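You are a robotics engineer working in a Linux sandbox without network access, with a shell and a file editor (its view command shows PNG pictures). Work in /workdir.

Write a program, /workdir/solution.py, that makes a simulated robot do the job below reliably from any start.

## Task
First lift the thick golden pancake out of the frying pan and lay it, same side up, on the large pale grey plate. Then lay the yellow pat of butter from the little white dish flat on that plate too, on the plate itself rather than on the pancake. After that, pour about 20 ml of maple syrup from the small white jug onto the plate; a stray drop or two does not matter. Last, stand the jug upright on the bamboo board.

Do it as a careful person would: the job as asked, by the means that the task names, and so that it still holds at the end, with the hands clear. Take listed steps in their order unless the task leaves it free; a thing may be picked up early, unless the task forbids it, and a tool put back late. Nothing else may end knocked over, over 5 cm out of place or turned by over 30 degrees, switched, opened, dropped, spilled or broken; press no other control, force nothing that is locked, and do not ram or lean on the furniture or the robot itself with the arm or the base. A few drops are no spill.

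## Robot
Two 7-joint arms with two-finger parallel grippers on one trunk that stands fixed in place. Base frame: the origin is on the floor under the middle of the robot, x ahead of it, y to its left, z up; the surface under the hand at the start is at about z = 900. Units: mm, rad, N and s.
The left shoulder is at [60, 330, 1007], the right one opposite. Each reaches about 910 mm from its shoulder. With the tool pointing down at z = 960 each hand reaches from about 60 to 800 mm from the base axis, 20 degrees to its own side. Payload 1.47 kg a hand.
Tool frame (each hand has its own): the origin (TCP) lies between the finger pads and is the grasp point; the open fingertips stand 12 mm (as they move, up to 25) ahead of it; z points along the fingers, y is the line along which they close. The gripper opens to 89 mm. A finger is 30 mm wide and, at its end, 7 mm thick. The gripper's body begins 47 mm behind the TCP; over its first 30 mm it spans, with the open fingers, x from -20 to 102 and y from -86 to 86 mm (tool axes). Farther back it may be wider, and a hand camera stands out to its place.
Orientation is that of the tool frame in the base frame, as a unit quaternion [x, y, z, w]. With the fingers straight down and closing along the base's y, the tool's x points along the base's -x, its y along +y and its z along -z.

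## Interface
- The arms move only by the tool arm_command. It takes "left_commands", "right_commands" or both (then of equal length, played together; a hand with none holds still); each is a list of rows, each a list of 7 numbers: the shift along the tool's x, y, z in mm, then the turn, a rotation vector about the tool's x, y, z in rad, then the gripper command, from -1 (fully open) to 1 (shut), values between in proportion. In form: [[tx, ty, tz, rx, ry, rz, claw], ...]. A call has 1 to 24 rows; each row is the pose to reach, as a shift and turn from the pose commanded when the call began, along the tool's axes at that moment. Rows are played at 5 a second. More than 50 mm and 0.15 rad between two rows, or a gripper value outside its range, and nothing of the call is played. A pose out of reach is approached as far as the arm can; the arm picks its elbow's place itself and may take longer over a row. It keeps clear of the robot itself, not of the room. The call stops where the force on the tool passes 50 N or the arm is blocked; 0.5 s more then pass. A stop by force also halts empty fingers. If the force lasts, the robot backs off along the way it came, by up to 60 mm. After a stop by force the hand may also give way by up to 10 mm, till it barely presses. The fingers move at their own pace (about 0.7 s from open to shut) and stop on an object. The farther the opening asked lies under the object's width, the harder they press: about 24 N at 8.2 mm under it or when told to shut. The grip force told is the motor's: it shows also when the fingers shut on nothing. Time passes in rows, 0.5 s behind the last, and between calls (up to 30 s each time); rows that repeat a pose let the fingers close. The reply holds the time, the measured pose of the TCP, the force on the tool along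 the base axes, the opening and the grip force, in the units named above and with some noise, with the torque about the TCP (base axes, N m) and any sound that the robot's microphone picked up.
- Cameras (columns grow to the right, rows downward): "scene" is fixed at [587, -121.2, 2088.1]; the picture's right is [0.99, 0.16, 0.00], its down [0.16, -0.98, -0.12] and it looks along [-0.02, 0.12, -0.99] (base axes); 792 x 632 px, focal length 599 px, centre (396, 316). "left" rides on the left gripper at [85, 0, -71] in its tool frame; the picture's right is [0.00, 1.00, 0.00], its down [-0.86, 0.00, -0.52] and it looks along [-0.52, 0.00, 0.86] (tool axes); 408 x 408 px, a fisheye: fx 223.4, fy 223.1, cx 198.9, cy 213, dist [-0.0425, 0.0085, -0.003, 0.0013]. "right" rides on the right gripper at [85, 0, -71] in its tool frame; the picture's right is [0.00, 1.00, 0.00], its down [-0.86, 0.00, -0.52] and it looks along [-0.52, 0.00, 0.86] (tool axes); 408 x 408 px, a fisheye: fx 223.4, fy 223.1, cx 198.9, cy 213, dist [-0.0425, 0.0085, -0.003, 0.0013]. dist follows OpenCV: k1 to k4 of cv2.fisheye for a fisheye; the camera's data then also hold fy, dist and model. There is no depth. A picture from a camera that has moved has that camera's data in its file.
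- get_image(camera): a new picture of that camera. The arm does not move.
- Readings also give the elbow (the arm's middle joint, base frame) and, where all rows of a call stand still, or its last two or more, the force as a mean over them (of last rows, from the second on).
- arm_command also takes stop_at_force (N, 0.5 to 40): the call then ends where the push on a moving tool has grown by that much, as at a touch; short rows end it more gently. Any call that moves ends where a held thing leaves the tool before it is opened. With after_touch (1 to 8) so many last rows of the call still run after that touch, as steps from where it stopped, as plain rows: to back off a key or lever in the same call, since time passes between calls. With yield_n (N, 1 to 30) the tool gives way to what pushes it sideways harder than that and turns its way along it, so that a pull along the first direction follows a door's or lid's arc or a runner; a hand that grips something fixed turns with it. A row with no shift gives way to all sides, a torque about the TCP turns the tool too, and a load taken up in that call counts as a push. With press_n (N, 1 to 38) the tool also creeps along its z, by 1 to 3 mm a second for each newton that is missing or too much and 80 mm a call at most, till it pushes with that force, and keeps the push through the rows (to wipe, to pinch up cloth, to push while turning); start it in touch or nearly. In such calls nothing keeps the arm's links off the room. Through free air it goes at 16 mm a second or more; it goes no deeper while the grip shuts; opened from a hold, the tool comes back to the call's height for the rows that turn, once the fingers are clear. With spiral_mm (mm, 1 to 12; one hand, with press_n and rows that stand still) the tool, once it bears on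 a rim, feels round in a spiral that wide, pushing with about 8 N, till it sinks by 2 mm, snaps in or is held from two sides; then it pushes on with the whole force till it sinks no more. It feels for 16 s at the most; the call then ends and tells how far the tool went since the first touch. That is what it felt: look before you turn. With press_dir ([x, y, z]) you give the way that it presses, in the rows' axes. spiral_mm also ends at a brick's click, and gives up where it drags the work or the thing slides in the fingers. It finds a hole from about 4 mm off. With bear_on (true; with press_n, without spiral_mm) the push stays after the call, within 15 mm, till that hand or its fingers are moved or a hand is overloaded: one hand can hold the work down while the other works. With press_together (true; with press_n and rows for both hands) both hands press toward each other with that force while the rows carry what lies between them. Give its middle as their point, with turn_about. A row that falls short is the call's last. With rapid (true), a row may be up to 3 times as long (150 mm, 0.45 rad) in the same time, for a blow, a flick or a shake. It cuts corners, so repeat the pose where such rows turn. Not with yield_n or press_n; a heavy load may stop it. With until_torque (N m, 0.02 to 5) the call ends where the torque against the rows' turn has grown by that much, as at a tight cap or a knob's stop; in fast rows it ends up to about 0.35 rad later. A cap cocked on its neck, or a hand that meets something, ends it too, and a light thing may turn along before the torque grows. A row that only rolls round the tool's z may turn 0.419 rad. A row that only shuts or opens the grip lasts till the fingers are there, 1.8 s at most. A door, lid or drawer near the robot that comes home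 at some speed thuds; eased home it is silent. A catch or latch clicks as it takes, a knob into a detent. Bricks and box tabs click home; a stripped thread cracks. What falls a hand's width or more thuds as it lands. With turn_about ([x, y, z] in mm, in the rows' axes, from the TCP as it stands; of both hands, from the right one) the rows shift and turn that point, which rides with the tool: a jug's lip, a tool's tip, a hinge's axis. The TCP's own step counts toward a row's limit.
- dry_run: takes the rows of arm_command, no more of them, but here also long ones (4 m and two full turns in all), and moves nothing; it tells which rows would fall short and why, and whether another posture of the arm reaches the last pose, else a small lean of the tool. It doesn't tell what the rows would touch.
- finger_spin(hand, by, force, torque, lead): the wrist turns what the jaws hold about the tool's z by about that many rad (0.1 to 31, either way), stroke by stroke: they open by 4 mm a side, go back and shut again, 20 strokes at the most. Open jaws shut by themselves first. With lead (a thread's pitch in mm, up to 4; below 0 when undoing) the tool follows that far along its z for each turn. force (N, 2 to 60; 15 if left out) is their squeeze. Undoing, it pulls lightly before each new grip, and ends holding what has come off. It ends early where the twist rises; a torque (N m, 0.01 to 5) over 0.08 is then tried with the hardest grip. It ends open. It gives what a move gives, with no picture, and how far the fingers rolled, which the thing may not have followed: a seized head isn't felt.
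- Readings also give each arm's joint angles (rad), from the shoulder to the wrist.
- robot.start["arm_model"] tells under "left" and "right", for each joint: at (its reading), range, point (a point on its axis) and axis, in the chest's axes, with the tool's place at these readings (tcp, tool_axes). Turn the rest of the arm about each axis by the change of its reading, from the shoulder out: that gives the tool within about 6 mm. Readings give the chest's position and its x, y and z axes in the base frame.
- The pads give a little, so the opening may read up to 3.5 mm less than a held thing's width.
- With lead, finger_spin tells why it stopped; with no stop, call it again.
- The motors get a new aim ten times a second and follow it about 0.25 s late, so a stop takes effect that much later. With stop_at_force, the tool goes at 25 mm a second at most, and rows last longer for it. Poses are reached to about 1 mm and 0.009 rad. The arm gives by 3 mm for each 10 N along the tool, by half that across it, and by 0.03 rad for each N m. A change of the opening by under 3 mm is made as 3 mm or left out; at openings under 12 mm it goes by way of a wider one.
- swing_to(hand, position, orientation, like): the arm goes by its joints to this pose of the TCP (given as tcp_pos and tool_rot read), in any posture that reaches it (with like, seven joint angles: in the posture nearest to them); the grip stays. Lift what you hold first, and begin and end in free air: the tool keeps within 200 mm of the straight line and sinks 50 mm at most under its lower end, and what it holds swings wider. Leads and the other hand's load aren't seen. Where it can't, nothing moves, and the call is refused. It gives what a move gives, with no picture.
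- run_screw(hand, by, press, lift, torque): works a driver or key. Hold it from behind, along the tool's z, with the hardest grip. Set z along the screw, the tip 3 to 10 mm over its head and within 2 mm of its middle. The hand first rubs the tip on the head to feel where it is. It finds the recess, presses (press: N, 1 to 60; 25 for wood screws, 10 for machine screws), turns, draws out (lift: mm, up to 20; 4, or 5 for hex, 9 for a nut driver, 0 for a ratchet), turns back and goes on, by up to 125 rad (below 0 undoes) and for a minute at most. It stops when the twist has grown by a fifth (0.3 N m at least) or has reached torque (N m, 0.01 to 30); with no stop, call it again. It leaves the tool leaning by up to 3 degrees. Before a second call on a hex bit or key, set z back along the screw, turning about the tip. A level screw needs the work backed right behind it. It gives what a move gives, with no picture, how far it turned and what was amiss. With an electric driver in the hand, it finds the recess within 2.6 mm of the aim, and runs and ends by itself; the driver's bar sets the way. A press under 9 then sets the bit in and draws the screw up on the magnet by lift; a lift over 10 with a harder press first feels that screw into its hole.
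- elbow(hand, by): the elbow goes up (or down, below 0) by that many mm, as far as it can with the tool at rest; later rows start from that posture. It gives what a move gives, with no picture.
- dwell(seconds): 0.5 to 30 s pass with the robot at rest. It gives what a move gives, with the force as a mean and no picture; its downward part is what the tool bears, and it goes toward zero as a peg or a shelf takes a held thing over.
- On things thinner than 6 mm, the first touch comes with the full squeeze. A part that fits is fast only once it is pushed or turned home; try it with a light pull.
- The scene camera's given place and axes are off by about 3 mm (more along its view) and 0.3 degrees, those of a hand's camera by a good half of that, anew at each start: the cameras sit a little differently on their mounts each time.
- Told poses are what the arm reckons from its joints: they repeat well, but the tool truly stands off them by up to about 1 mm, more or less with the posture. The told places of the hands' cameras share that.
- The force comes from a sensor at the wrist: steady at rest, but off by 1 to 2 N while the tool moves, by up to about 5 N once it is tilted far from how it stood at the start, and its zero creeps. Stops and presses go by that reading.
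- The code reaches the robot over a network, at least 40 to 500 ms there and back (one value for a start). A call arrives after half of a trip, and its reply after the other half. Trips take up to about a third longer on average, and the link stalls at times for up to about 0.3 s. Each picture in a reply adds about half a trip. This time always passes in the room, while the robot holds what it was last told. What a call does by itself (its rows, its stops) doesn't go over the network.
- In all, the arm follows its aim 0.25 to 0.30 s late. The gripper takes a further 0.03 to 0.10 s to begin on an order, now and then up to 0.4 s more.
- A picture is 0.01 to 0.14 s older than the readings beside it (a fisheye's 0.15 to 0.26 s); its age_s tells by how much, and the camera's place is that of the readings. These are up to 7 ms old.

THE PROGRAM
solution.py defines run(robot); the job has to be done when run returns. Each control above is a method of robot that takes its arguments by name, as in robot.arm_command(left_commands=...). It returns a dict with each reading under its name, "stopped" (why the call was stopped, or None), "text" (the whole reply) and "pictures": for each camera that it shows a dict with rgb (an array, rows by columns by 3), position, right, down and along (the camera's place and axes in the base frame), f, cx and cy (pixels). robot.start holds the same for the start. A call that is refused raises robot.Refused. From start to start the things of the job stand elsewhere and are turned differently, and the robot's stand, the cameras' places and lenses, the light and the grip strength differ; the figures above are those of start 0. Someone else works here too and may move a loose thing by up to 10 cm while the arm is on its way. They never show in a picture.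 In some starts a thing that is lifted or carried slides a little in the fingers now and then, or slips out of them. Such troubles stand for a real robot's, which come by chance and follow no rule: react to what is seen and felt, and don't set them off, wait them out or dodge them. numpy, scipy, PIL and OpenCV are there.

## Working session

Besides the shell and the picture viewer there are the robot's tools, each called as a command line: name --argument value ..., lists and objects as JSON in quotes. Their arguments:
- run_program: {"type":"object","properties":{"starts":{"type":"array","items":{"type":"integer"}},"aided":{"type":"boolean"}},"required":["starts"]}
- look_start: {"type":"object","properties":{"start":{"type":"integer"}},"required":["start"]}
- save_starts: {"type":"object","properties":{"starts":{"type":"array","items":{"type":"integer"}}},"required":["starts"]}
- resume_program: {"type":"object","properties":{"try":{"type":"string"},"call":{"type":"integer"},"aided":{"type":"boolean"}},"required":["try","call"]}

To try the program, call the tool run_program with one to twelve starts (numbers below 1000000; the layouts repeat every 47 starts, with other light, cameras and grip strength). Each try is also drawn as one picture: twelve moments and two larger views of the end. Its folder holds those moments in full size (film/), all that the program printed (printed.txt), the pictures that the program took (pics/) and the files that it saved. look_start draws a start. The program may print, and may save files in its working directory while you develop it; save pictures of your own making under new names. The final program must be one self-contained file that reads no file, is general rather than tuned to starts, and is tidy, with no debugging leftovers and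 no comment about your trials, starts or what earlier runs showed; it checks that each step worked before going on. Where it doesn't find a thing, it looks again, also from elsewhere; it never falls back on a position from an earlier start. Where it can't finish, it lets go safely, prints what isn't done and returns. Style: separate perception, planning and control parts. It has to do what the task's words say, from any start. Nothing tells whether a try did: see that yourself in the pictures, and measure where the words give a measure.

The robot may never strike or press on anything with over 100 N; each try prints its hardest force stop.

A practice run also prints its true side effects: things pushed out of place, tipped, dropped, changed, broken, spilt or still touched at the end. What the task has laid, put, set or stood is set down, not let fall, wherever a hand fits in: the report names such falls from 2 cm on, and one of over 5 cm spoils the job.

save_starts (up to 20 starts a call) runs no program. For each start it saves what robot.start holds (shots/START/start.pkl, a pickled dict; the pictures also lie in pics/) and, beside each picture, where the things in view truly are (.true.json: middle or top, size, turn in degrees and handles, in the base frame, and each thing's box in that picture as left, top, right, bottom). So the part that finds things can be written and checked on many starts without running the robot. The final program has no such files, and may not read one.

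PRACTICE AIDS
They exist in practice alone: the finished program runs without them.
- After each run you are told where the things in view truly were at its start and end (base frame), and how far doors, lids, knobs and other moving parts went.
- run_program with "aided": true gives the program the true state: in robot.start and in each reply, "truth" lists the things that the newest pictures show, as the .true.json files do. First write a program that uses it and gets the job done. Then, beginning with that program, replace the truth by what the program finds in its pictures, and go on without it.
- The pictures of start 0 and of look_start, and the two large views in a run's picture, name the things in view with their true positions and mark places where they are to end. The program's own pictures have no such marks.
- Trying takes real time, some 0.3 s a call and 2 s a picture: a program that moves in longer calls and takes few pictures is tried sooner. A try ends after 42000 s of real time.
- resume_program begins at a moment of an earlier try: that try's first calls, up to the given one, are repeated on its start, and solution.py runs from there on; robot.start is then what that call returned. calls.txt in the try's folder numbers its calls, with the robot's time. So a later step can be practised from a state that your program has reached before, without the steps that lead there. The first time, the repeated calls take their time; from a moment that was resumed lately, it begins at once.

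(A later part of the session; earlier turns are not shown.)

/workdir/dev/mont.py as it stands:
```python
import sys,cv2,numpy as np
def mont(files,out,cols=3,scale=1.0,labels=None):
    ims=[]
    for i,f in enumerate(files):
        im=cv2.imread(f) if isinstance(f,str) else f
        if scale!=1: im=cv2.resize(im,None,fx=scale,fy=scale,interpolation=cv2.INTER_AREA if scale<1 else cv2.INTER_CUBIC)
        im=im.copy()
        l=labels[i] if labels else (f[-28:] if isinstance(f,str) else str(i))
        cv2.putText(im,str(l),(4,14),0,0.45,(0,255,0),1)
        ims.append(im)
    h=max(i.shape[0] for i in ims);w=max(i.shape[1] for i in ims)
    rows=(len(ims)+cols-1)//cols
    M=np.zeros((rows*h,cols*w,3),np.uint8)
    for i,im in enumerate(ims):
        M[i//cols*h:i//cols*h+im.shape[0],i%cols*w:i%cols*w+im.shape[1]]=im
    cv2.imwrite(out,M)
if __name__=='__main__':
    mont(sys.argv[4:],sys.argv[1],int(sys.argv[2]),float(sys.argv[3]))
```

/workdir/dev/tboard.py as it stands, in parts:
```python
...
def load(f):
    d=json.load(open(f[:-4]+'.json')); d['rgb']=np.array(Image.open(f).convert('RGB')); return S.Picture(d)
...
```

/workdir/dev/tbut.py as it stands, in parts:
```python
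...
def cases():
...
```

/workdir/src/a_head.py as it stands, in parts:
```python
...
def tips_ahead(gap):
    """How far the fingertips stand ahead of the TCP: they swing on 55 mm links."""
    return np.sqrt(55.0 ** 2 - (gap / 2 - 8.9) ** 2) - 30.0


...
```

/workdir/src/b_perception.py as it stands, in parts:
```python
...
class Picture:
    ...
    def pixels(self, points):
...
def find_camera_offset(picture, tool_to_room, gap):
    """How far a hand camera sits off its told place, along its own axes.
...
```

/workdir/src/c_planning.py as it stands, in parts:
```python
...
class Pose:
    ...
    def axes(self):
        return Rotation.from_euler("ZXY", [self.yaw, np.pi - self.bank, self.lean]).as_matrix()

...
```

```bash
cd /workdir/dev; cat > /tmp/v.py <<'EOF'
import sys; sys.path.insert(0,'/workdir/dev')
from tbut import *
ims=[];seen=set()
for s,f,c in cases()[::-1]:
    if s in seen or s not in (56,21,8067,9): continue
    seen.add(s)
    g=[x for x in sorted(glob.glob(os.path.dirname(f)+'/*_left.png')) if abs(json.load(open(x[:-4]+'.json'))['position'][2]-1146)<4][0]
    Q=load(g); A=np.array([[0,1,0],[-.856,0,-.517],[-.517,0,.856]]); T=Q.axes.T@A; o=Q.position-T@S.CAMERA_IN_TOOL
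    off=S.find_camera_offset(Q,lambda p:o+p@T.T,88.8)
    im=cv2.resize(Q.rgb[...,::-1].astype(np.uint8),None,fx=4,fy=4,interpolation=cv2.INTER_CUBIC)
    t=S.tips_ahead(88.8)
    for x,y,z in ((-15,0,0),(0,0,0),(15,0,0),(15,7,0),(15,7,-10),(15,7,-20)):
        for sd in(-1,1):
            p=(Q.pixels(o+T@np.array([x,sd*(44.4+y),t+z])-off@Q.axes)+.5)*4; cv2.circle(im,tuple(p.astype(int).tolist()),2,(0,0,255),-1)
    ims.append(np.hstack([im[960:1260,250:550],im[960:1260,1040:1340]]))
mont(ims,'/tmp/m.png',2)
EOF
python /tmp/v.py
```

```text
(no output)
```

View /tmp/m.png

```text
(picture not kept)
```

```bash
cd /workdir; wc -l src/*; cat src/a_head.py src/b_perception.py
```

```text
   87 src/a_head.py
  356 src/b_perception.py
  284 src/c_planning.py
  161 src/d_control.py
  356 src/e_job.py
   19 src/x_base.py
   21 src/x_butter.py
   15 src/x_dump.py
   16 src/x_rel.py
    8 src/x_rel0.txt
   24 src/x_weigh.py
   47 src/z_debug.py
 1394 total
"""Lay a pancake and a pat of butter on the plate, pour 20 ml of syrup beside them and
stand the jug on the board.

The parts, in order: what the things are like, perception (pictures to places), planning
(places to tool poses), control (tool poses to robot calls) and the job itself.
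Lengths are in mm, angles in rad, forces in N, all in the base frame.
"""
from contextlib import suppress
from dataclasses import dataclass, replace
from itertools import product

import cv2
import numpy as np
from scipy import ndimage
from scipy.spatial.transform import Rotation

# ======================================================================================
# The things and the robot
# ======================================================================================

COUNTER_Z = 900.0
BOARD_Z = COUNTER_Z + 18
PAN_FLOOR_Z = COUNTER_Z + 44
PAN_RIM_Z = COUNTER_Z + 86


@dataclass(frozen=True)
class Crockery:
    radius: float
    rim_z: float
    floor_z: float


PLATE = Crockery(117.0, COUNTER_Z + 24, COUNTER_Z + 6)
DISH = Crockery(49.5, COUNTER_Z + 19, COUNTER_Z + 8)
PLATE_FLOOR_RADIUS = 78.0

PANCAKE_RADIUS, PANCAKE_HEIGHT = 43.0, 33.0
PANCAKE_CRUST_RADIUS = 37.5                  # of its browned top
BUTTER_SIZE = (26.0, 22.0, 11.0)
JUG_BELLY, JUG_RIM, JUG_NECK = 30.0, 25.0, 20.0   # radii; the neck's is the inner one
JUG_HEIGHT = 77.0
JUG_LIP = (32.5, 80.0)                       # from the jug's axis, and over its foot
SYRUP_DEPTH_PER_REDNESS = 7.9                # syrup this deep passes e times more red than green

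OPEN_GAP = 89.0
FINGER_HALF_WIDTH = 15.0
CAMERA_IN_TOOL = np.array([85.0, 0.0, -71.0])
CAMERA_HOUSING_IN_TOOL = np.array([102.0, 0.0, -47.0])
WRIST_BEHIND_TCP, WRIST_OFFSET, ARM_LENGTH = 247.0, 76.0, 649.0
UP = np.array([0.0, 0.0, 1.0])


def tips_ahead(gap):
    """How far the fingertips stand ahead of the TCP: they swing on 55 mm links."""
    return np.sqrt(55.0 ** 2 - (gap / 2 - 8.9) ** 2) - 30.0


def heading(angle):
    """Level unit vector(s), as x and y."""
    return np.stack([np.cos(angle), np.sin(angle)], axis=-1)


def bearing(vector):
    return float(np.arctan2(vector[1], vector[0]))


def wrap(angle, period=2 * np.pi):
    return (angle + period / 2) % period - period / 2


def at_height(xy, z):
    xy = np.asarray(xy, float)[..., :2]
    return np.concatenate([xy, np.broadcast_to(z, xy.shape[:-1])[..., None]], axis=-1)


def distance(a, b):
    """Level distance between places."""
    return np.linalg.norm(np.asarray(a)[..., :2] - np.asarray(b)[..., :2], axis=-1)


def cylinder(foot, radius, height):
    """Points round the top and the bottom of an upright cylinder."""
    ring = foot[:2] + radius * heading(np.linspace(0, 2 * np.pi, 24, endpoint=False))
    return np.concatenate([at_height(ring, foot[2]), at_height(ring, foot[2] + height)])


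# ======================================================================================
# Perception
# ======================================================================================

@dataclass(frozen=True)
class Sighting:
    """Where a thing is: the middle of its foot, and how it is turned."""
    xy: np.ndarray
    z: float
    yaw: float = 0.0

    @property
    def foot(self):
        return at_height(self.xy, self.z)


class Picture:
    """A camera picture that is read at places in the room."""

    def __init__(self, data):
        self.rgb = np.asarray(data["rgb"], np.float32)
        self.position = np.array(data["position"], float)
        self.axes = np.array([data["right"], data["down"], data["along"]], float)
        self.focal = np.array([data["f"], data.get("fy", data["f"])])
        self.centre = np.array([data["cx"], data["cy"]]) - 0.5
        self.fisheye = data["dist"] if data.get("model") == "fisheye" else None
        self.usable = np.ones(self.rgb.shape[:2], np.uint8)
        if self.fisheye is not None:
            rows, columns = np.indices(self.usable.shape)
            off_axis = np.hypot(columns - self.centre[0], rows - self.centre[1])
            behind_palm = rows > self.centre[1] + 0.56 * self.focal[1]
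            self.usable[(off_axis > 0.97 * self.focal[0]) | behind_palm] = 0

    def pixels(self, points):
        local = (points - self.position) @ self.axes.T
        if self.fisheye is None:
            return local[..., :2] / local[..., 2:] * self.focal + self.centre
        sideways = np.linalg.norm(local[..., :2], axis=-1, keepdims=True) + 1e-9
        angle = np.arctan2(sideways, local[..., 2:])
        bent = angle * np.polyval([*self.fisheye[::-1], 1.0], angle ** 2)
        return local[..., :2] / sideways * bent * self.focal + self.centre

    def hide(self, points):
        """Leave out the part of the picture that a convex body covers."""
        outline = cv2.convexHull(np.round(self.pixels(points)).astype(np.int32))
        cv2.fillConvexPoly(self.usable, outline, 0)

    def read(self, points):
        """The colours at a two-dimensional array of points, and which of them are in view."""
        pixels = self.pixels(points).astype(np.float32)
        colour = cv2.remap(self.rgb, pixels, None, cv2.INTER_LINEAR,
                           borderMode=cv2.BORDER_REPLICATE)
        return colour, cv2.remap(self.usable, pixels, None, cv2.INTER_NEAREST) > 0

    def top_view(self, centre, half_width, z, cell):
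        """The level plane at height z in square cells: their places, colours and visibility."""
        steps = np.arange(-half_width, half_width + cell, cell)
        places = np.stack(np.meshgrid(centre[0] + steps, centre[1] + steps), axis=-1)
        return (places, *self.read(at_height(places, z)))

    def along_ray(self, xy, z, new_z):
        """Where what seems to be at xy on height z is, if it is really on height new_z."""
        eye = self.position
        return eye[:2] + (xy - eye[:2]) * (eye[2] - new_z) / (eye[2] - z)


def paleness(colour):
    """High for white, low for dark or strongly coloured things; a logarithm."""
    return np.log(colour.min(axis=-1) + 15.0)


def orangeness(colour):
    return (colour[..., 0] - colour[..., 2]) / (colour[..., 0] + colour[..., 2] + 15.0)


def yellowness(colour):
    return np.log((np.minimum(colour[..., 0], colour[..., 1]) + 25.0) / (colour[..., 2] + 25.0))


def ring_mean(image, inner, outer, cell):
    """At each cell of a top view, the mean over a ring around it."""
    steps = np.arange(-int(outer / cell), int(outer / cell) + 1) * cell
    radius = np.hypot(*np.meshgrid(steps, steps))
    ring = ((radius >= inner) & (radius <= outer)).astype(np.float32)
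    return cv2.filter2D(image.astype(np.float32), -1, ring / ring.sum())


def rises(image, faint):
    """At each cell, the way in which the image rises: of length one, unless the rise is faint."""
    slope = np.stack(np.gradient(image)[::-1], axis=-1)
    return slope / np.hypot(np.linalg.norm(slope, axis=-1, keepdims=True), faint)


def roundness(rise, radius, cell):
    """At each cell, how well the rises on a circle around it point inward."""
    steps = np.arange(-int(radius / cell) - 2, int(radius / cell) + 3) * cell
    offsets = np.meshgrid(steps, steps)
    ring = np.abs(np.hypot(*offsets) - radius) < 2.5
    return sum(cv2.filter2D(rise[..., axis], -1, -offsets[axis] * ring / (radius * ring.sum()))
               for axis in (0, 1))


def peaks(score, places, least, count):
    """The places of the highest local maxima of a top view, best first."""
    found = (score == ndimage.maximum_filter(score, 11)) & (score > least)
    return places[found][np.argsort(-score[found])[:count]]


def placed(points, placements):
    """A thing's own points as they stand in the room for each placement (x, y, yaw)."""
    along, across = heading(placements[:, 2:]), heading(placements[:, 2:] + np.pi / 2)
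    xy = placements[:, None, :2] + points[:, :1] * along + points[:, 1:2] * across
    return at_height(xy, points[:, 2])


def best_placement(score, xy, spread, yaws):
    """Coarse-to-fine search for the (x, y, yaw) that scores best; gives it and its score."""
    shifts = np.arange(-spread, spread + 1, 2.0)
    trials = np.array(list(product(xy[0] + shifts, xy[1] + shifts, yaws)))
    step = np.array([2.0, 2.0, yaws[1] - yaws[0]])
    around = np.array(list(product((-1, 0, 1), repeat=3)))
    for share in (0.7, 0.5, 0.35, 0.2, 0.1):
        trials = trials[np.argmax(score(trials))] + around * step * share
    scores = score(trials)
    return trials[np.argmax(scores)], float(scores.max())


def find_camera_offset(picture, tool_to_room, gap):
    """How far a hand camera sits off its told place, along its own axes.

    The dark fingertips, seen against a pale ground, show off their places by as much.
    """
    edge = [(x, 0.0) for x in np.linspace(-10, 12, 6)]
    end = [(FINGER_HALF_WIDTH, y) for y in np.linspace(2, 5, 6)]
    outline = np.array([(x, side * (gap / 2 + y), tips_ahead(gap)) for x, y in edge + end for side in (-1, 1)])
    outward = np.array([(0, 1, 0), (0, -1, 0)] * len(edge) + [(0.8, 0, 0.6)] * 2 * len(end))
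    offsets = np.array([(*offset, 0.0) for offset in product(np.arange(-8, 8.1, 0.25), repeat=2)])
    beside, on = (
        paleness(picture.read(tool_to_room(outline + way * outward) - (offsets @ picture.axes)[:, None])[0])
        for way in (0.8, -0.8))
    contrast = np.tanh(beside - on).mean(axis=1)
    find_camera_offset.q = contrast.max()
    return offsets[np.argmax(contrast)]


def fit_rim(picture, ware, xy):
    """Fit the rim's circle to the edges near it; gives its middle and the share that fits.

    The radius is fitted too, as no lens has quite the focal length that is told.
    """
    rays, radius = heading(np.linspace(0, 2 * np.pi, 90, endpoint=False)), ware.radius
    for band in (10.0, 4.0):
        radii = radius + np.arange(-band, band + 0.5, 0.5)
        colour, seen = picture.read(at_height(xy + rays[:, None] * radii[:, None], ware.rim_z))
        fall = -ndimage.gaussian_filter1d(colour.min(axis=-1), 2.0, axis=1, order=1, mode="nearest")
        edges = xy + rays * radii[fall.argmax(axis=1), None]
        sharp = seen.all(axis=1) & (fall.max(axis=1) > 2.0)
        for _ in range(8):
            miss = distance(edges, xy) - radius
            weight = sharp / np.hypot(1, miss / 1.5)
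            slopes = np.column_stack([rays, np.ones(len(rays))]) * weight[:, None]
            *shift, growth = np.linalg.lstsq(slopes, miss * weight, rcond=None)[0]
            xy, radius = xy + shift, np.clip(radius + growth, 0.93 * ware.radius, 1.06 * ware.radius)
    return xy, (sharp & (np.abs(miss) < 2.0)).sum() / max(seen.all(axis=1).sum(), 40)


def find_crockery(picture, near, within, ware):
    """A round, smooth, pale thing of the given size."""
    cell = 2.5
    places, colour, seen = picture.top_view(near, within + ware.radius + 15, ware.rim_z, cell)
    rise = rises(ndimage.gaussian_filter(paleness(colour), 0.7), 0.06) * seen[..., None]
    plain = ~seen | ((np.linalg.norm(rise, axis=-1) < 0.7) & (np.abs(orangeness(colour)) < 0.17))
    score = roundness(rise, ware.radius, cell) * (ring_mean(plain, 0, ware.radius - 8, cell) > 0.4)
    by_chance = 24.0 / ware.radius   # the smaller a circle, the better clutter imitates it
    for xy in peaks(score * (distance(places, near) < within), places, by_chance, 3):
        xy, fitting = fit_rim(picture, ware, xy)
        if fitting > 0.5:
            return Sighting(xy, ware.floor_z)
    return None


def find_plate(picture, near, within):
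    return find_crockery(picture, near, within, PLATE)


def find_dish(picture, near, within):
    return find_crockery(picture, near, within, DISH)


def find_pancake(picture, near, within):
    """The browned disc of the right size that is roundest and has the darkest surroundings.

    How large it looks tells whether it lies up in the pan or down on the plate or the counter.
    """
    cell, plane = 1.5, PAN_FLOOR_Z + PANCAKE_HEIGHT
    places, colour, seen = picture.top_view(near, within + 90, plane, cell)
    colour = cv2.GaussianBlur(colour, (0, 0), 0.8)
    red, green = colour[..., 0], colour[..., 1]
    browned = seen & (orangeness(colour) > 0.17) & (red - green > 0.08 * red + 3)
    browned = ndimage.binary_fill_holes(ndimage.binary_closing(browned, iterations=2))
    labels, _ = ndimage.label(ndimage.binary_opening(browned, iterations=4))
    discs = []
    for label, box in enumerate(ndimage.find_objects(labels), 1):
        crust = places[box][labels[box] == label]
        middle, radius = crust.mean(axis=0), np.sqrt(len(crust) / np.pi) * cell
        stretch = distance(crust, middle).max() / radius
        if (0.65 < radius / PANCAKE_CRUST_RADIUS < 1.3 and stretch < 1.35
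                and distance(middle, near) < within):
            around = seen & (np.abs(distance(places, middle) - 1.9 * radius) < 0.3 * radius)
            ground = np.percentile(green[around], 75)
            doubt = stretch ** 2 * (ground + 15) / (np.median(red[labels == label]) + 15)
            discs.append((doubt, ground, label, middle, radius))
    if not discs:
        return None
    _, ground, label, middle, radius = min(discs, key=lambda disc: disc[0])
    sides = seen & ((yellowness(colour) > 0.14) | (green > 1.4 * ground + 20))
    body = (labels == label) | (sides & (distance(places, middle) < 1.5 * radius))
    body = ndimage.binary_opening(ndimage.binary_fill_holes(body), iterations=6)
    drop = (picture.position[2] - plane) * (PANCAKE_CRUST_RADIUS / radius - 1)
    floor = PAN_FLOOR_Z if drop < 24 or picture.fisheye is None else PLATE.floor_z
    xy = picture.along_ray(places[body].mean(axis=0), plane, floor + 0.6 * PANCAKE_HEIGHT)
    return Sighting(xy, floor)


def box_edges(length, width):
    """Points along the four sides of a rectangle, and the way out of it at each."""
    points, outward = [], []
    for axis, side, share in product((0, 1), (-1, 1), np.linspace(-0.8, 0.8, 10)):
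        normal = side * np.eye(3)[axis]
        points.append((normal + share * np.eye(3)[1 - axis]) * [length / 2, width / 2, 0])
        outward.append(normal)
    return np.array(points), np.array(outward)


def find_butter(picture, near, within, floor_z):
    """The flat-lying pat; its yaw is that of its long side.

    Glare and shadows change its colour, so it is known by its outline: a rectangle of the
    right size that is brighter or yellower than its ground along all four sides.
    """
    cell = 1.0
    places, colour, seen = picture.top_view(near, within + 30, floor_z + BUTTER_SIZE[2], cell)
    colour = cv2.GaussianBlur(colour, (0, 0), 1.0)
    features = (yellowness(colour), 0.006), (np.log(colour[..., 0] + 25), 0.012)
    edges = [rises(feature, faint) * seen[..., None] for feature, faint in features]
    outline, normals = box_edges(*BUTTER_SIZE[:2])

    def fit(placements):
        cells = ((placed(outline, placements)[..., :2] - places[0, 0]) / cell).astype(np.float32)
        inward = -placed(normals, placements * [0, 0, 1])[..., :2]
        agreement = [(cv2.remap(rise, cells, None, cv2.INTER_LINEAR) * inward).sum(axis=-1)
                     for rise in edges]
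        sides = (np.maximum(agreement, 0) ** 3).reshape(2, len(placements), 4, -1).mean(axis=(0, 3))
        return (sides.mean(axis=1) + sides.min(axis=1)) / 2

    score = roundness(sum(edges) / 2, BUTTER_SIZE[0] / 2, cell)
    fits = [best_placement(fit, xy, 8.0, np.arange(0, np.pi, np.pi / 12))
            for xy in peaks(score * (distance(places, near) < within), places, 0.1, 6)]
    placement, quality = max(fits, key=lambda found: found[1], default=(None, 0.0))
    if quality < 0.36:
        return None
    return Sighting(placement[:2], floor_z, wrap(placement[2], np.pi))


def jug_edges():
    """Pairs of points on the white jug and just off it, as seen from above.

    They come in three groups: round the rim, along the handle, round the syrup.
    """
    round_rim = heading(np.radians([side * angle for side in (-1, 1) for angle in range(50, 150, 9)]))
    rim = [at_height(round_rim * (JUG_RIM + offset), JUG_HEIGHT - 1) for offset in (-2, 2)]
    spine = [(s, np.interp(s, (-54, -45, -35), (60, 66, 68))) for s in np.linspace(-54, -32, 12)]
    handle = [np.array([(s, side * (6.5 + offset), z) for s, z in spine for side in (-1, 1)])
              for offset in (-2.5, 2.5)]
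    round_neck = heading(np.linspace(0, 2 * np.pi, 24, endpoint=False))
    syrup = [at_height(round_neck * (JUG_RIM - 2), JUG_HEIGHT), at_height(round_neck * 13, 55.0)]
    return [np.concatenate(groups) for groups in zip(rim, handle, syrup)]


def find_jug(picture, near, within, floor_z=COUNTER_Z):
    """The upright jug: a white ring with a handle round dark syrup. Its yaw is the spout's."""
    cell = 2.0
    places, colour, seen = picture.top_view(near, within + 50, floor_z + 62, cell)
    pale = paleness(colour)
    ring = ring_mean(pale, JUG_NECK + 1, JUG_RIM + 2, cell)
    score = np.minimum(ring - ring_mean(pale, 0, 14, cell),
                       3 * (ring - ring_mean(pale, 38, 48, cell)) + 0.5)
    on_jug, off_jug = (points + UP * floor_z for points in jug_edges())

    def fit(placements):
        on, off = (paleness(picture.read(placed(points, placements))[0])
                   for points in (on_jug, off_jug))
        contrast = (on - off).reshape(-1, 3, 24) / np.array([0.6, 0.6, 1.5])[:, None]
        groups = np.tanh(contrast).mean(axis=2)
        return 0.7 * groups.mean(axis=1) + 0.3 * groups[:, 1:].min(axis=1)

    fits = [best_placement(fit, xy, 4.0, np.arange(0, 2 * np.pi, np.pi / 18))
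            for xy in peaks(score * seen * (distance(places, near) < within), places, 0.2, 4)]
    placement, quality = max(fits, key=lambda found: found[1], default=(None, 0.0))
    if quality < 0.43:
        return None
    return Sighting(placement[:2], floor_z, wrap(placement[2]))


def find_room_on_board(picture, near, within):
    """Places on the bare bamboo board, and how far each is from its edge or anything on it."""
    cell = 3.0
    places, colour, seen = picture.top_view(near, within, BOARD_Z, cell)
    colour = cv2.GaussianBlur(colour, (0, 0), 0.8)
    least_tint = np.interp(colour[..., 0], (190, 240), (0.17, 0.09))   # glare pales the wood
    wood = seen & (orangeness(colour) > least_tint)
    labels, count = ndimage.label(ndimage.binary_opening(wood, iterations=2))
    sizes = ndimage.sum(wood, labels, range(1, count + 1)) * cell ** 2
    if count == 0 or sizes.max() < 150 ** 2:
        return None
    board = labels == 1 + np.argmax(sizes)
    room = ndimage.distance_transform_edt(np.pad(board, 1))[1:-1, 1:-1] * cell
    return places[board], room[board]


def whole_area(places, blob, hidden):
    """A blob's area in cells; where its edge is hidden, it is taken to run on evenly."""
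    offsets = places[blob] - places[blob].mean(axis=0)
    radii, angles = np.hypot(*offsets.T), np.arctan2(offsets[:, 1], offsets[:, 0])
    count = 36
    sectors = np.floor(angles / (2 * np.pi) * count).astype(int) % count
    outermost = np.ravel(ndimage.maximum_position(radii, sectors, np.arange(count)))
    shown = np.flatnonzero(~ndimage.binary_dilation(hidden, iterations=3)[blob][outermost])
    if len(shown) == 0:
        return blob.sum()
    edge = radii[outermost]
    full = np.maximum(edge, np.interp(np.arange(count), shown, edge[shown], period=count))
    return blob.sum() * np.sum(full ** 2) / np.sum(edge ** 2)


def puddle_volume(picture, spot):
    """The ml of syrup at a spot on the plate, by the puddle's size and the depth of its colour."""
    cell = 1.0
    places, colour, seen = picture.top_view(spot, 100, PLATE.floor_z + 2, cell)
    if not (seen & (distance(places, spot) < 10)).any():
        return None
    colour = cv2.GaussianBlur(colour, (0, 0), 1.0)
    tint = orangeness(colour)
    amber = seen & (tint > min(np.percentile(tint[seen], 15), 0.08) + 0.14)
    amber = ndimage.binary_fill_holes(ndimage.binary_closing(amber, iterations=2))
    labels, _ = ndimage.label(ndimage.binary_opening(amber, iterations=3))
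    at_spot = labels[(distance(places, spot) < 25) & (labels > 0)]
    if at_spot.size == 0:
        return 0.0
    puddle = labels == np.bincount(at_spot).argmax()
    bare = seen & ~amber
    bare &= colour[..., 2] >= np.median(colour[bare][:, 2])
    redness = np.log((colour[..., 0] + 1) / (colour[..., 1] + 1))
    depth = SYRUP_DEPTH_PER_REDNESS * (np.median(redness[puddle]) - np.median(redness[bare]))
    return float(whole_area(places, puddle, ~seen) * cell ** 2 * max(depth, 0.0) / 1000)
```

```bash
cd /workdir; cat src/c_planning.py src/d_control.py
```

```text
# ======================================================================================
# Planning
# ======================================================================================

WRIST_RANGE = 2.95
LOOK_DOWN_LEAN = 0.5       # the hand camera then looks straight down
BUTTER_LEAN = 0.7          # only the pads' corners touch the sticky butter
JUG_LEAN = np.radians(20)  # the palm clears the jug, and the camera stays high as it pours
JUG_CARRY_Z = COUNTER_Z + 85   # of its foot: over everything, even if it slides down to its neck
JUG_EASY_REACH = 710.0     # from the shoulder; the hand can still rise straight off the jug
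HOVER = 42.0               # how high a load waits over its place
BUTTER_OPEN_GAP, BUTTER_PEEL_GAP = 42.0, 14.0
BUTTER_SQUEEZE = 1.3       # about 1 N
PANCAKE_GRIP_GAPS = (61.0, 55.0)
PANCAKE_GRIP_FORCE = 3.0   # enough to carry it, well short of a dent

SYRUP_ML = 20.0
SYRUP_ML_PER_RAD = 130.0   # what a jug of this shape gives as it tips past its first drop
AFTERFLOW_ML = 2.4         # still on its way when the puddle is looked at
SAFE_TILT, FIRST_TILT, LAST_TILT = np.radians([28.0, 43.0, 88.0])
TILT_STEPS = np.radians([0.8, 3.0])   # the least and the most between two looks


@dataclass(frozen=True)
class Pose:
    """A tool pose.

    The camera's side faces the yaw, and the fingers lean that way from straight down.
    The yaw is not wrapped: it also tells which way round the wrist has turned.
    The fingers close along a line that rises by the bank towards the tool's y.
    """
    position: np.ndarray
    yaw: float
    lean: float
    bank: float = 0.0

    @classmethod
    def bringing(cls, tool_point, place, *angles):
        """The pose that brings a point of the tool to a place."""
        return cls(place - cls(place, *angles).axes @ tool_point, *angles)

    @property
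    def angles(self):
        return np.array([self.yaw, self.lean, self.bank])

    @property
    def axes(self):
        return Rotation.from_euler("ZXY", [self.yaw, np.pi - self.bank, self.lean]).as_matrix()

    def to_room(self, tool_points):
        return self.position + tool_points @ self.axes.T

    def to_tool(self, points):
        return (points - self.position) @ self.axes

    def raised(self, by):
        return replace(self, position=self.position + UP * by)

    def backed(self, by):
        return replace(self, position=self.position - self.axes[:, 2] * by)

    def no_lower_than(self, z):
        return self.raised(max(0.0, z - self.position[2]))

    def steps_to(self, goal, shift, turn):
        """Even steps to another pose, none longer than the given shift and turn."""
        travel, turning = goal.position - self.position, goal.angles - self.angles
        count = int(np.ceil(max(np.linalg.norm(travel) / shift, np.linalg.norm(turning) / turn, 1)))
        return [Pose(self.position + share * travel, *(self.angles + share * turning))
                for share in np.arange(1, count + 1) / count]


@dataclass(frozen=True)
class Load:
    """A held thing: how it stood and was gripped, and the cylinder that it fits in."""
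    thing: Sighting
    grip: Pose
    gap: float
    radius: float
    height: float

    @property
    def hull(self):
        return self.grip.to_tool(cylinder(self.thing.foot, self.radius, self.height))

    def standing_at(self, xy, z, yaw):
        """The tool pose at which the thing stands, as upright as it was, at a place."""
        return Pose.bringing(self.grip.to_tool(self.thing.foot), at_height(xy, z), yaw, self.grip.lean)


def finger_hulls(gap):
    """The corners of each finger with its links, in the tool frame."""
    tip = tips_ahead(gap) + 1
    section = [(-1, tip), (10, tip), (-1, -45), (45, -45)]
    return [np.array([(x, side * (gap / 2 + y), z) for x in (-17, 17) for y, z in section])
            for side in (-1, 1)]


def low_corner(gap, side=0):
    """The lowest point of a leaning pad (side -1 or 1) or between both, in the tool frame."""
    return np.array([-FINGER_HALF_WIDTH, side * gap / 2, tips_ahead(gap)])


def view_from_above(xy, z, yaw, lean=LOOK_DOWN_LEAN):
    """The tool pose that puts the hand camera at a place."""
    return Pose.bringing(CAMERA_IN_TOOL, at_height(xy, z), yaw, lean)


def outward(xy, shoulder):
    """The yaw at which the wrist is in the middle of its range."""
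    return bearing(xy - shoulder[:2])


def in_reach(pose, shoulder):
    """Whether the wrist is within an arm's length of the shoulder, with a little to spare."""
    x, y, z = pose.to_tool(shoulder)
    return np.hypot(np.hypot(x, y) - WRIST_OFFSET, z + WRIST_BEHIND_TCP) < ARM_LENGTH - 5


def rest_pose(shoulder):
    """High up and out to the arm's own side: clear of the work and of the scene camera's view."""
    return Pose(shoulder + [240, 170 * np.sign(shoulder[1]), 190], 0.0, 0.0)


def search_poses(shoulder):
    """High views that together cover what an arm can reach."""
    inward = -np.sign(shoulder[1])
    views = [(380, 0.0), (680, 0.0), (680, 0.5 * inward), (450, 0.8 * inward)]
    return [view_from_above(shoulder[:2] + reach * heading(yaw), COUNTER_Z + 370, yaw)
            for reach, yaw in views]


def plate_view(plate, shoulder):
    return view_from_above(plate.xy, plate.z + 240, outward(plate.xy, shoulder))


def pancake_view(pancake, shoulder):
    yaw = outward(pancake.xy, shoulder)
    reach = min(distance(pancake.xy, shoulder), 820)
    return view_from_above(shoulder[:2] + reach * heading(yaw), pancake.z + 195, yaw)


def pancake_grip(pancake, shoulder):
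    """The most upright pose in reach with the open fingertips on the floor beside the pancake."""
    yaw = outward(pancake.xy, shoulder) - 0.15
    for lean in np.arange(0.1, 0.75, 0.02):
        grip = Pose.bringing(UP * (tips_ahead(OPEN_GAP) - 10), pancake.foot, yaw, lean)
        grip = grip.raised(pancake.z - grip.to_room(low_corner(OPEN_GAP))[2])
        if in_reach(grip.backed(-5), shoulder) and in_reach(grip.backed(70), shoulder):
            return grip
    return None


def butter_grip(butter, shoulder):
    """A pose with the pads' corners at the middle of the pat's sides, and the width between them.

    The hand leans in from the side, which keeps the wrist away from the shoulder.
    """
    sideways = outward(butter.xy, shoulder) - np.pi / 2
    quarter_turns = round((sideways - butter.yaw) / (np.pi / 2))
    width = BUTTER_SIZE[1 - quarter_turns % 2]
    yaw = butter.yaw + quarter_turns * np.pi / 2
    return Pose.bringing(low_corner(width), butter.foot + 4.5 * UP, yaw, BUTTER_LEAN), width


def butter_view(butter, shoulder):
    return butter_grip(butter, shoulder)[0].raised(55)


def jug_view(jug, shoulder):
    """Over the jug, already turned along its spout and leaning as far as the arm's reach allows."""
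    middle = outward(jug.xy, shoulder)
    yaw = middle + np.clip(wrap(jug.yaw - middle), -WRIST_RANGE, WRIST_RANGE)
    views = [view_from_above(jug.xy, jug.z + 230, yaw, lean) for lean in np.linspace(JUG_LEAN, 0, 6)]
    return next((view for view in views if in_reach(view.raised(15), shoulder)), views[-1])


def jug_grip(jug, view):
    """By the belly, from the handle's side."""
    return Pose.bringing(UP * tips_ahead(2 * JUG_BELLY), jug.foot + 22.5 * UP, view.yaw, view.lean)


def jug_facing(load, xy, shoulder):
    """The carried jug held short of a place, so that the camera sees that place past it."""
    yaw = outward(xy, shoulder)
    return load.standing_at(xy - 135 * heading(yaw), JUG_CARRY_Z, yaw)


def pancake_laid(load, plate):
    """Off the plate's middle, away from both arms, to leave room for butter and syrup."""
    return load.standing_at(plate.xy + 42 * heading(0.4), plate.z, 0.2)


def pancake_route(load, goal):
    """Up gently, level until clear of the pan if it lay in that, then down to the goal."""
    lift = PAN_RIM_Z + 20 - load.thing.z if load.thing.z > PLATE.rim_z else HOVER + 10
    lifted = load.grip.backed(lift / np.cos(load.grip.lean))
    way = at_height(goal.position - lifted.position, 0.0)
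    way *= min(1.0, 200 / np.linalg.norm(way))
    return [load.grip.backed(5), load.grip.backed(15), load.grip.backed(35), lifted,
            replace(lifted, position=lifted.position + way), goal]


def butter_laid(load, plate, pancake, shoulder):
    """On the plate's flat floor, far enough round from the pancake for the fingers to fit."""
    spots = plate.xy + 57 * heading(bearing(pancake.xy - plate.xy) + np.radians([110, 125, 150, 180]))
    xy = spots[np.argmax(np.minimum(distance(spots, pancake.xy), 82))]
    return load.standing_at(xy, plate.z + 0.5, outward(xy, shoulder) - 1.3)


def butter_peel(grip, gap, side):
    """Moves (poses and openings) that free a pat which was let go but clings to one side's pad.

    The hand banks, puts the other fingertip on top of the pat, and holds it down with that
    while it banks back and so lifts the clinging pad away.
    """
    def about(side, place, gaps, banks):
        gaps, banks = np.broadcast_arrays(gaps, banks)
        return [Pose.bringing(low_corner(gap, side), place, grip.yaw, grip.lean, bank)
                for gap, bank in zip(gaps, banks)], gaps

    top = PLATE.floor_z + BUTTER_SIZE[2]
    pad = at_height(grip.to_room(low_corner(gap, side)), top - 6)
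    bank = -side * np.arcsin(6.5 / BUTTER_PEEL_GAP)
    banking = about(side, pad, BUTTER_OPEN_GAP, np.linspace(0, bank, 10))
    closing = about(side, pad, np.linspace(BUTTER_OPEN_GAP, BUTTER_PEEL_GAP, 11), bank)
    fingertip = at_height(closing[0][-1].to_room(low_corner(BUTTER_PEEL_GAP, -side)), top - 0.5)
    peeling = about(-side, fingertip, BUTTER_PEEL_GAP, np.linspace(bank, 0.15 * side, 12))
    return banking, closing, peeling


def syrup_spot(plate, pancake, butter):
    """The place on the plate's flat floor with the most room for a puddle."""
    xy = plate.xy + 42 * heading(np.linspace(0, 2 * np.pi, 72))
    room = np.minimum(distance(xy, pancake.xy) - PANCAKE_RADIUS, distance(xy, butter.xy) - 35)
    return xy[np.argmax(room)]


def jug_spot(places, room, chosen, shoulder):
    """A roomy place in easy reach, close to the one chosen before or else to the board's middle."""
    near = chosen.xy if chosen else places.mean(axis=0)
    stretch = np.maximum(distance(places, shoulder) - JUG_EASY_REACH, 0)
    merit = 5 * np.minimum(room, 75) - 5 * stretch - distance(places, near)
    fits = room > JUG_BELLY + 20
    return Sighting(places[fits][np.argmax(merit[fits])], BOARD_Z) if fits.any() else None


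def pour_pose(load, spot, shoulder, tilt):
    """The jug tilted with its lip over a spot, as low as jug and hand stay over the pancake.

    The spout points back across the arm, so that the wrist comes nearer as the jug tips.
    """
    jug = load.thing
    lip = load.grip.to_tool(jug.foot + at_height(heading(jug.yaw) * JUG_LIP[0], JUG_LIP[1]))
    yaw = outward(spot, shoulder) - np.radians(115)
    pose = Pose.bringing(lip, at_height(spot, 0.0), yaw, load.grip.lean - tilt)
    lowest = pose.to_room(np.vstack([load.hull, CAMERA_HOUSING_IN_TOOL]))[:, 2].min()
    return pose.raised(PLATE.floor_z + PANCAKE_HEIGHT + 6 - lowest)


class SyrupMeter:
    """Reckons what has been poured, and how much farther to tilt.

    It blends two measures: the puddle, and the tilt since the first drop fell. Tilt counts
    only as far as the puddle grows with it, since the jug may turn back in the fingers.
    """

    def __init__(self):
        self.poured = self.puddle = 0.0

    @property
    def enough(self):
        return self.poured > SYRUP_ML - 1.2

    @property
    def next_step(self):
        return np.clip((SYRUP_ML - self.poured) / SYRUP_ML_PER_RAD, *TILT_STEPS)

    def update(self, step, puddle):
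        by_puddle = puddle + AFTERFLOW_ML if puddle else 0.0
        by_tilt = self.poured + np.clip(1.8 * (puddle - self.puddle), 0, step * SYRUP_ML_PER_RAD)
        self.poured = 0.6 * by_tilt + 0.4 * by_puddle if self.poured else by_puddle
        self.puddle = puddle

# ======================================================================================
# Control
# ======================================================================================

# The longest shift and turn of one row.
BRISK, STEADY, GENTLE, CREEP = (42.0, 0.13), (22.0, 0.08), (10.0, 0.06), (3.0, 0.03)
MAX_ROWS = 24
ELBOW_UP = [0, 0, 0, 1.4, 0, 1.4, 0]
TRAVEL_Z = COUNTER_Z + 130   # an empty hand's TCP passes over everything at this height


class Setback(Exception):
    """A step did not go as planned; it may be tried again."""


class DeadEnd(Setback):
    """A setback that trying again would not mend."""


class Arm:
    """One arm with its gripper and camera."""

    def __init__(self, robot, side):
        self.robot, self.side = robot, side
        self.reply = robot.start
        self.shoulder = np.add(robot.start["chest position"],
                               robot.start["arm_model"][side]["point"][0])
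        self.gap = OPEN_GAP
        self.yaw = 0.0
        self.load = None

    def reading(self, name):
        return np.array(self.reply[f"{self.side}_{name}"])

    @property
    def axes(self):
        return Rotation.from_quat(self.reading("tool_rot")).as_matrix()

    @property
    def pose(self):
        axes = self.axes
        yaw = self.yaw + wrap(np.arctan2(axes[0, 1], -axes[1, 1]) - self.yaw)
        lean, bank = np.arctan2(axes[2, 0], -axes[2, 2]), np.arcsin(axes[2, 1])
        return Pose(self.reading("tcp_pos"), yaw, lean, bank)

    @property
    def load_has_slid(self):
        """Whether the fingers have closed in on a narrower part of the load."""
        return self.reading("finger_gap") < self.load.gap - 2.0

    def wait(self, seconds):
        self.reply = self.robot.dwell(seconds=seconds)

    def feels_something(self):
        """Whether the fingers press on anything; the force is noisy, so it is read thrice."""
        forces = []
        for _ in range(3):
            self.wait(0.5)
            forces.append(self.reading("grasp_force"))
        return np.mean(forces) > 0.45 and self.reading("finger_gap") > 4

    def take_up(self, thing, radius, height):
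        self.load = Load(thing, self.pose, float(self.reading("finger_gap")), radius, height)

    def let_go(self, gap):
        self.load = None
        self.set_gap(gap)

    def whole_picture(self):
        return Picture(self.robot.get_image(camera=self.side)["pictures"][self.side])

    def picture(self):
        """A new picture from the hand camera, without the fingers and what they hold."""
        picture = self.whole_picture()
        for hull in finger_hulls(self.reading("finger_gap")) + ([self.load.hull] if self.load else []):
            picture.hide(self.pose.to_room(hull))
        return picture

    def rows(self, poses):
        position, axes = self.reading("tcp_pos"), self.axes
        return [[*(pose.position - position) @ axes,
                 *Rotation.from_matrix(axes.T @ pose.axes).as_rotvec(), self.claw(self.gap)]
                for pose in poses]

    @staticmethod
    def claw(gap):
        return 1 - 2 * gap / OPEN_GAP

    def is_at(self, pose):
        miss = self.rows([pose])[0]
        return np.linalg.norm(miss[:3]) < 10 and np.linalg.norm(miss[3:6]) < 0.05

    def play(self, rows, touch=None):
        """Play rows; tells whether they ended at a touch."""
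        arguments = {f"{self.side}_commands": np.array(rows, float).tolist()}
        if touch:
            arguments["stop_at_force"] = touch
        self.reply = self.robot.arm_command(**arguments)
        stopped = self.reply["stopped"]
        if stopped and "left the tool" in stopped:
            raise Setback("the load slipped")
        if stopped and not (touch and "as much as was asked" in stopped):
            raise Setback(stopped)
        return bool(stopped)

    def move(self, *waypoints, pace=BRISK, touch=None):
        """Go through waypoints; with touch (N), stop at that force and tell whether it came."""
        path = [self.pose]
        for waypoint in waypoints:
            path += path[-1].steps_to(waypoint, *pace)
        for first in range(1, len(path), MAX_ROWS):
            poses = path[first:first + MAX_ROWS]
            self.yaw = poses[len(poses) // 2].yaw
            if self.play(self.rows(poses), touch):
                return True
            if not self.is_at(poses[-1]):
                raise Setback(f"the {self.side} arm fell short of its pose")
        return False

    def travel(self, goal):
        """Take the empty hand to a pose, over the top of everything unless it is close by."""
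        here = self.pose
        if distance(here.position, goal.position) < 40 and abs(here.yaw - goal.yaw) < 0.5:
            self.move(goal, pace=STEADY)
        else:
            self.move(here.no_lower_than(TRAVEL_Z), goal.no_lower_than(TRAVEL_Z), goal)

    def set_gap(self, gap):
        self.gap = gap
        self.play([[0, 0, 0, 0, 0, 0, self.claw(gap)]])

    def glide(self, poses, gaps):
        """Go through poses, a row each, with an opening for each."""
        rows = np.array(self.rows(poses))
        rows[:, 6] = self.claw(gaps)
        self.gap = gaps[-1]
        self.play([*rows, rows[-1]])

    def sweep_gap(self, gap):
        """Change the opening while the hand makes up for the fingertips' swing."""
        gaps = np.linspace(self.gap, gap, 1 + max(1, int(abs(gap - self.gap) / 5)))[1:]
        self.glide([self.pose.backed(swing) for swing in tips_ahead(gaps) - tips_ahead(self.gap)], gaps)

    def rise(self, z):
        """Go straight up to a height, or as far as the arm can."""
        if self.pose.position[2] < z - 5:
            with suppress(Setback):
                self.move(self.pose.no_lower_than(z), pace=STEADY)

    def rest(self):
        """Swing to the rest pose, with the elbow up."""
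        goal = rest_pose(self.shoulder)
        if self.is_at(goal):
            return
        self.rise(TRAVEL_Z + 70)
        self.reply = self.robot.swing_to(
            hand=self.side, position=goal.position.tolist(),
            orientation=Rotation.from_matrix(goal.axes).as_quat().tolist(), like=ELBOW_UP)
        self.yaw = goal.yaw
```

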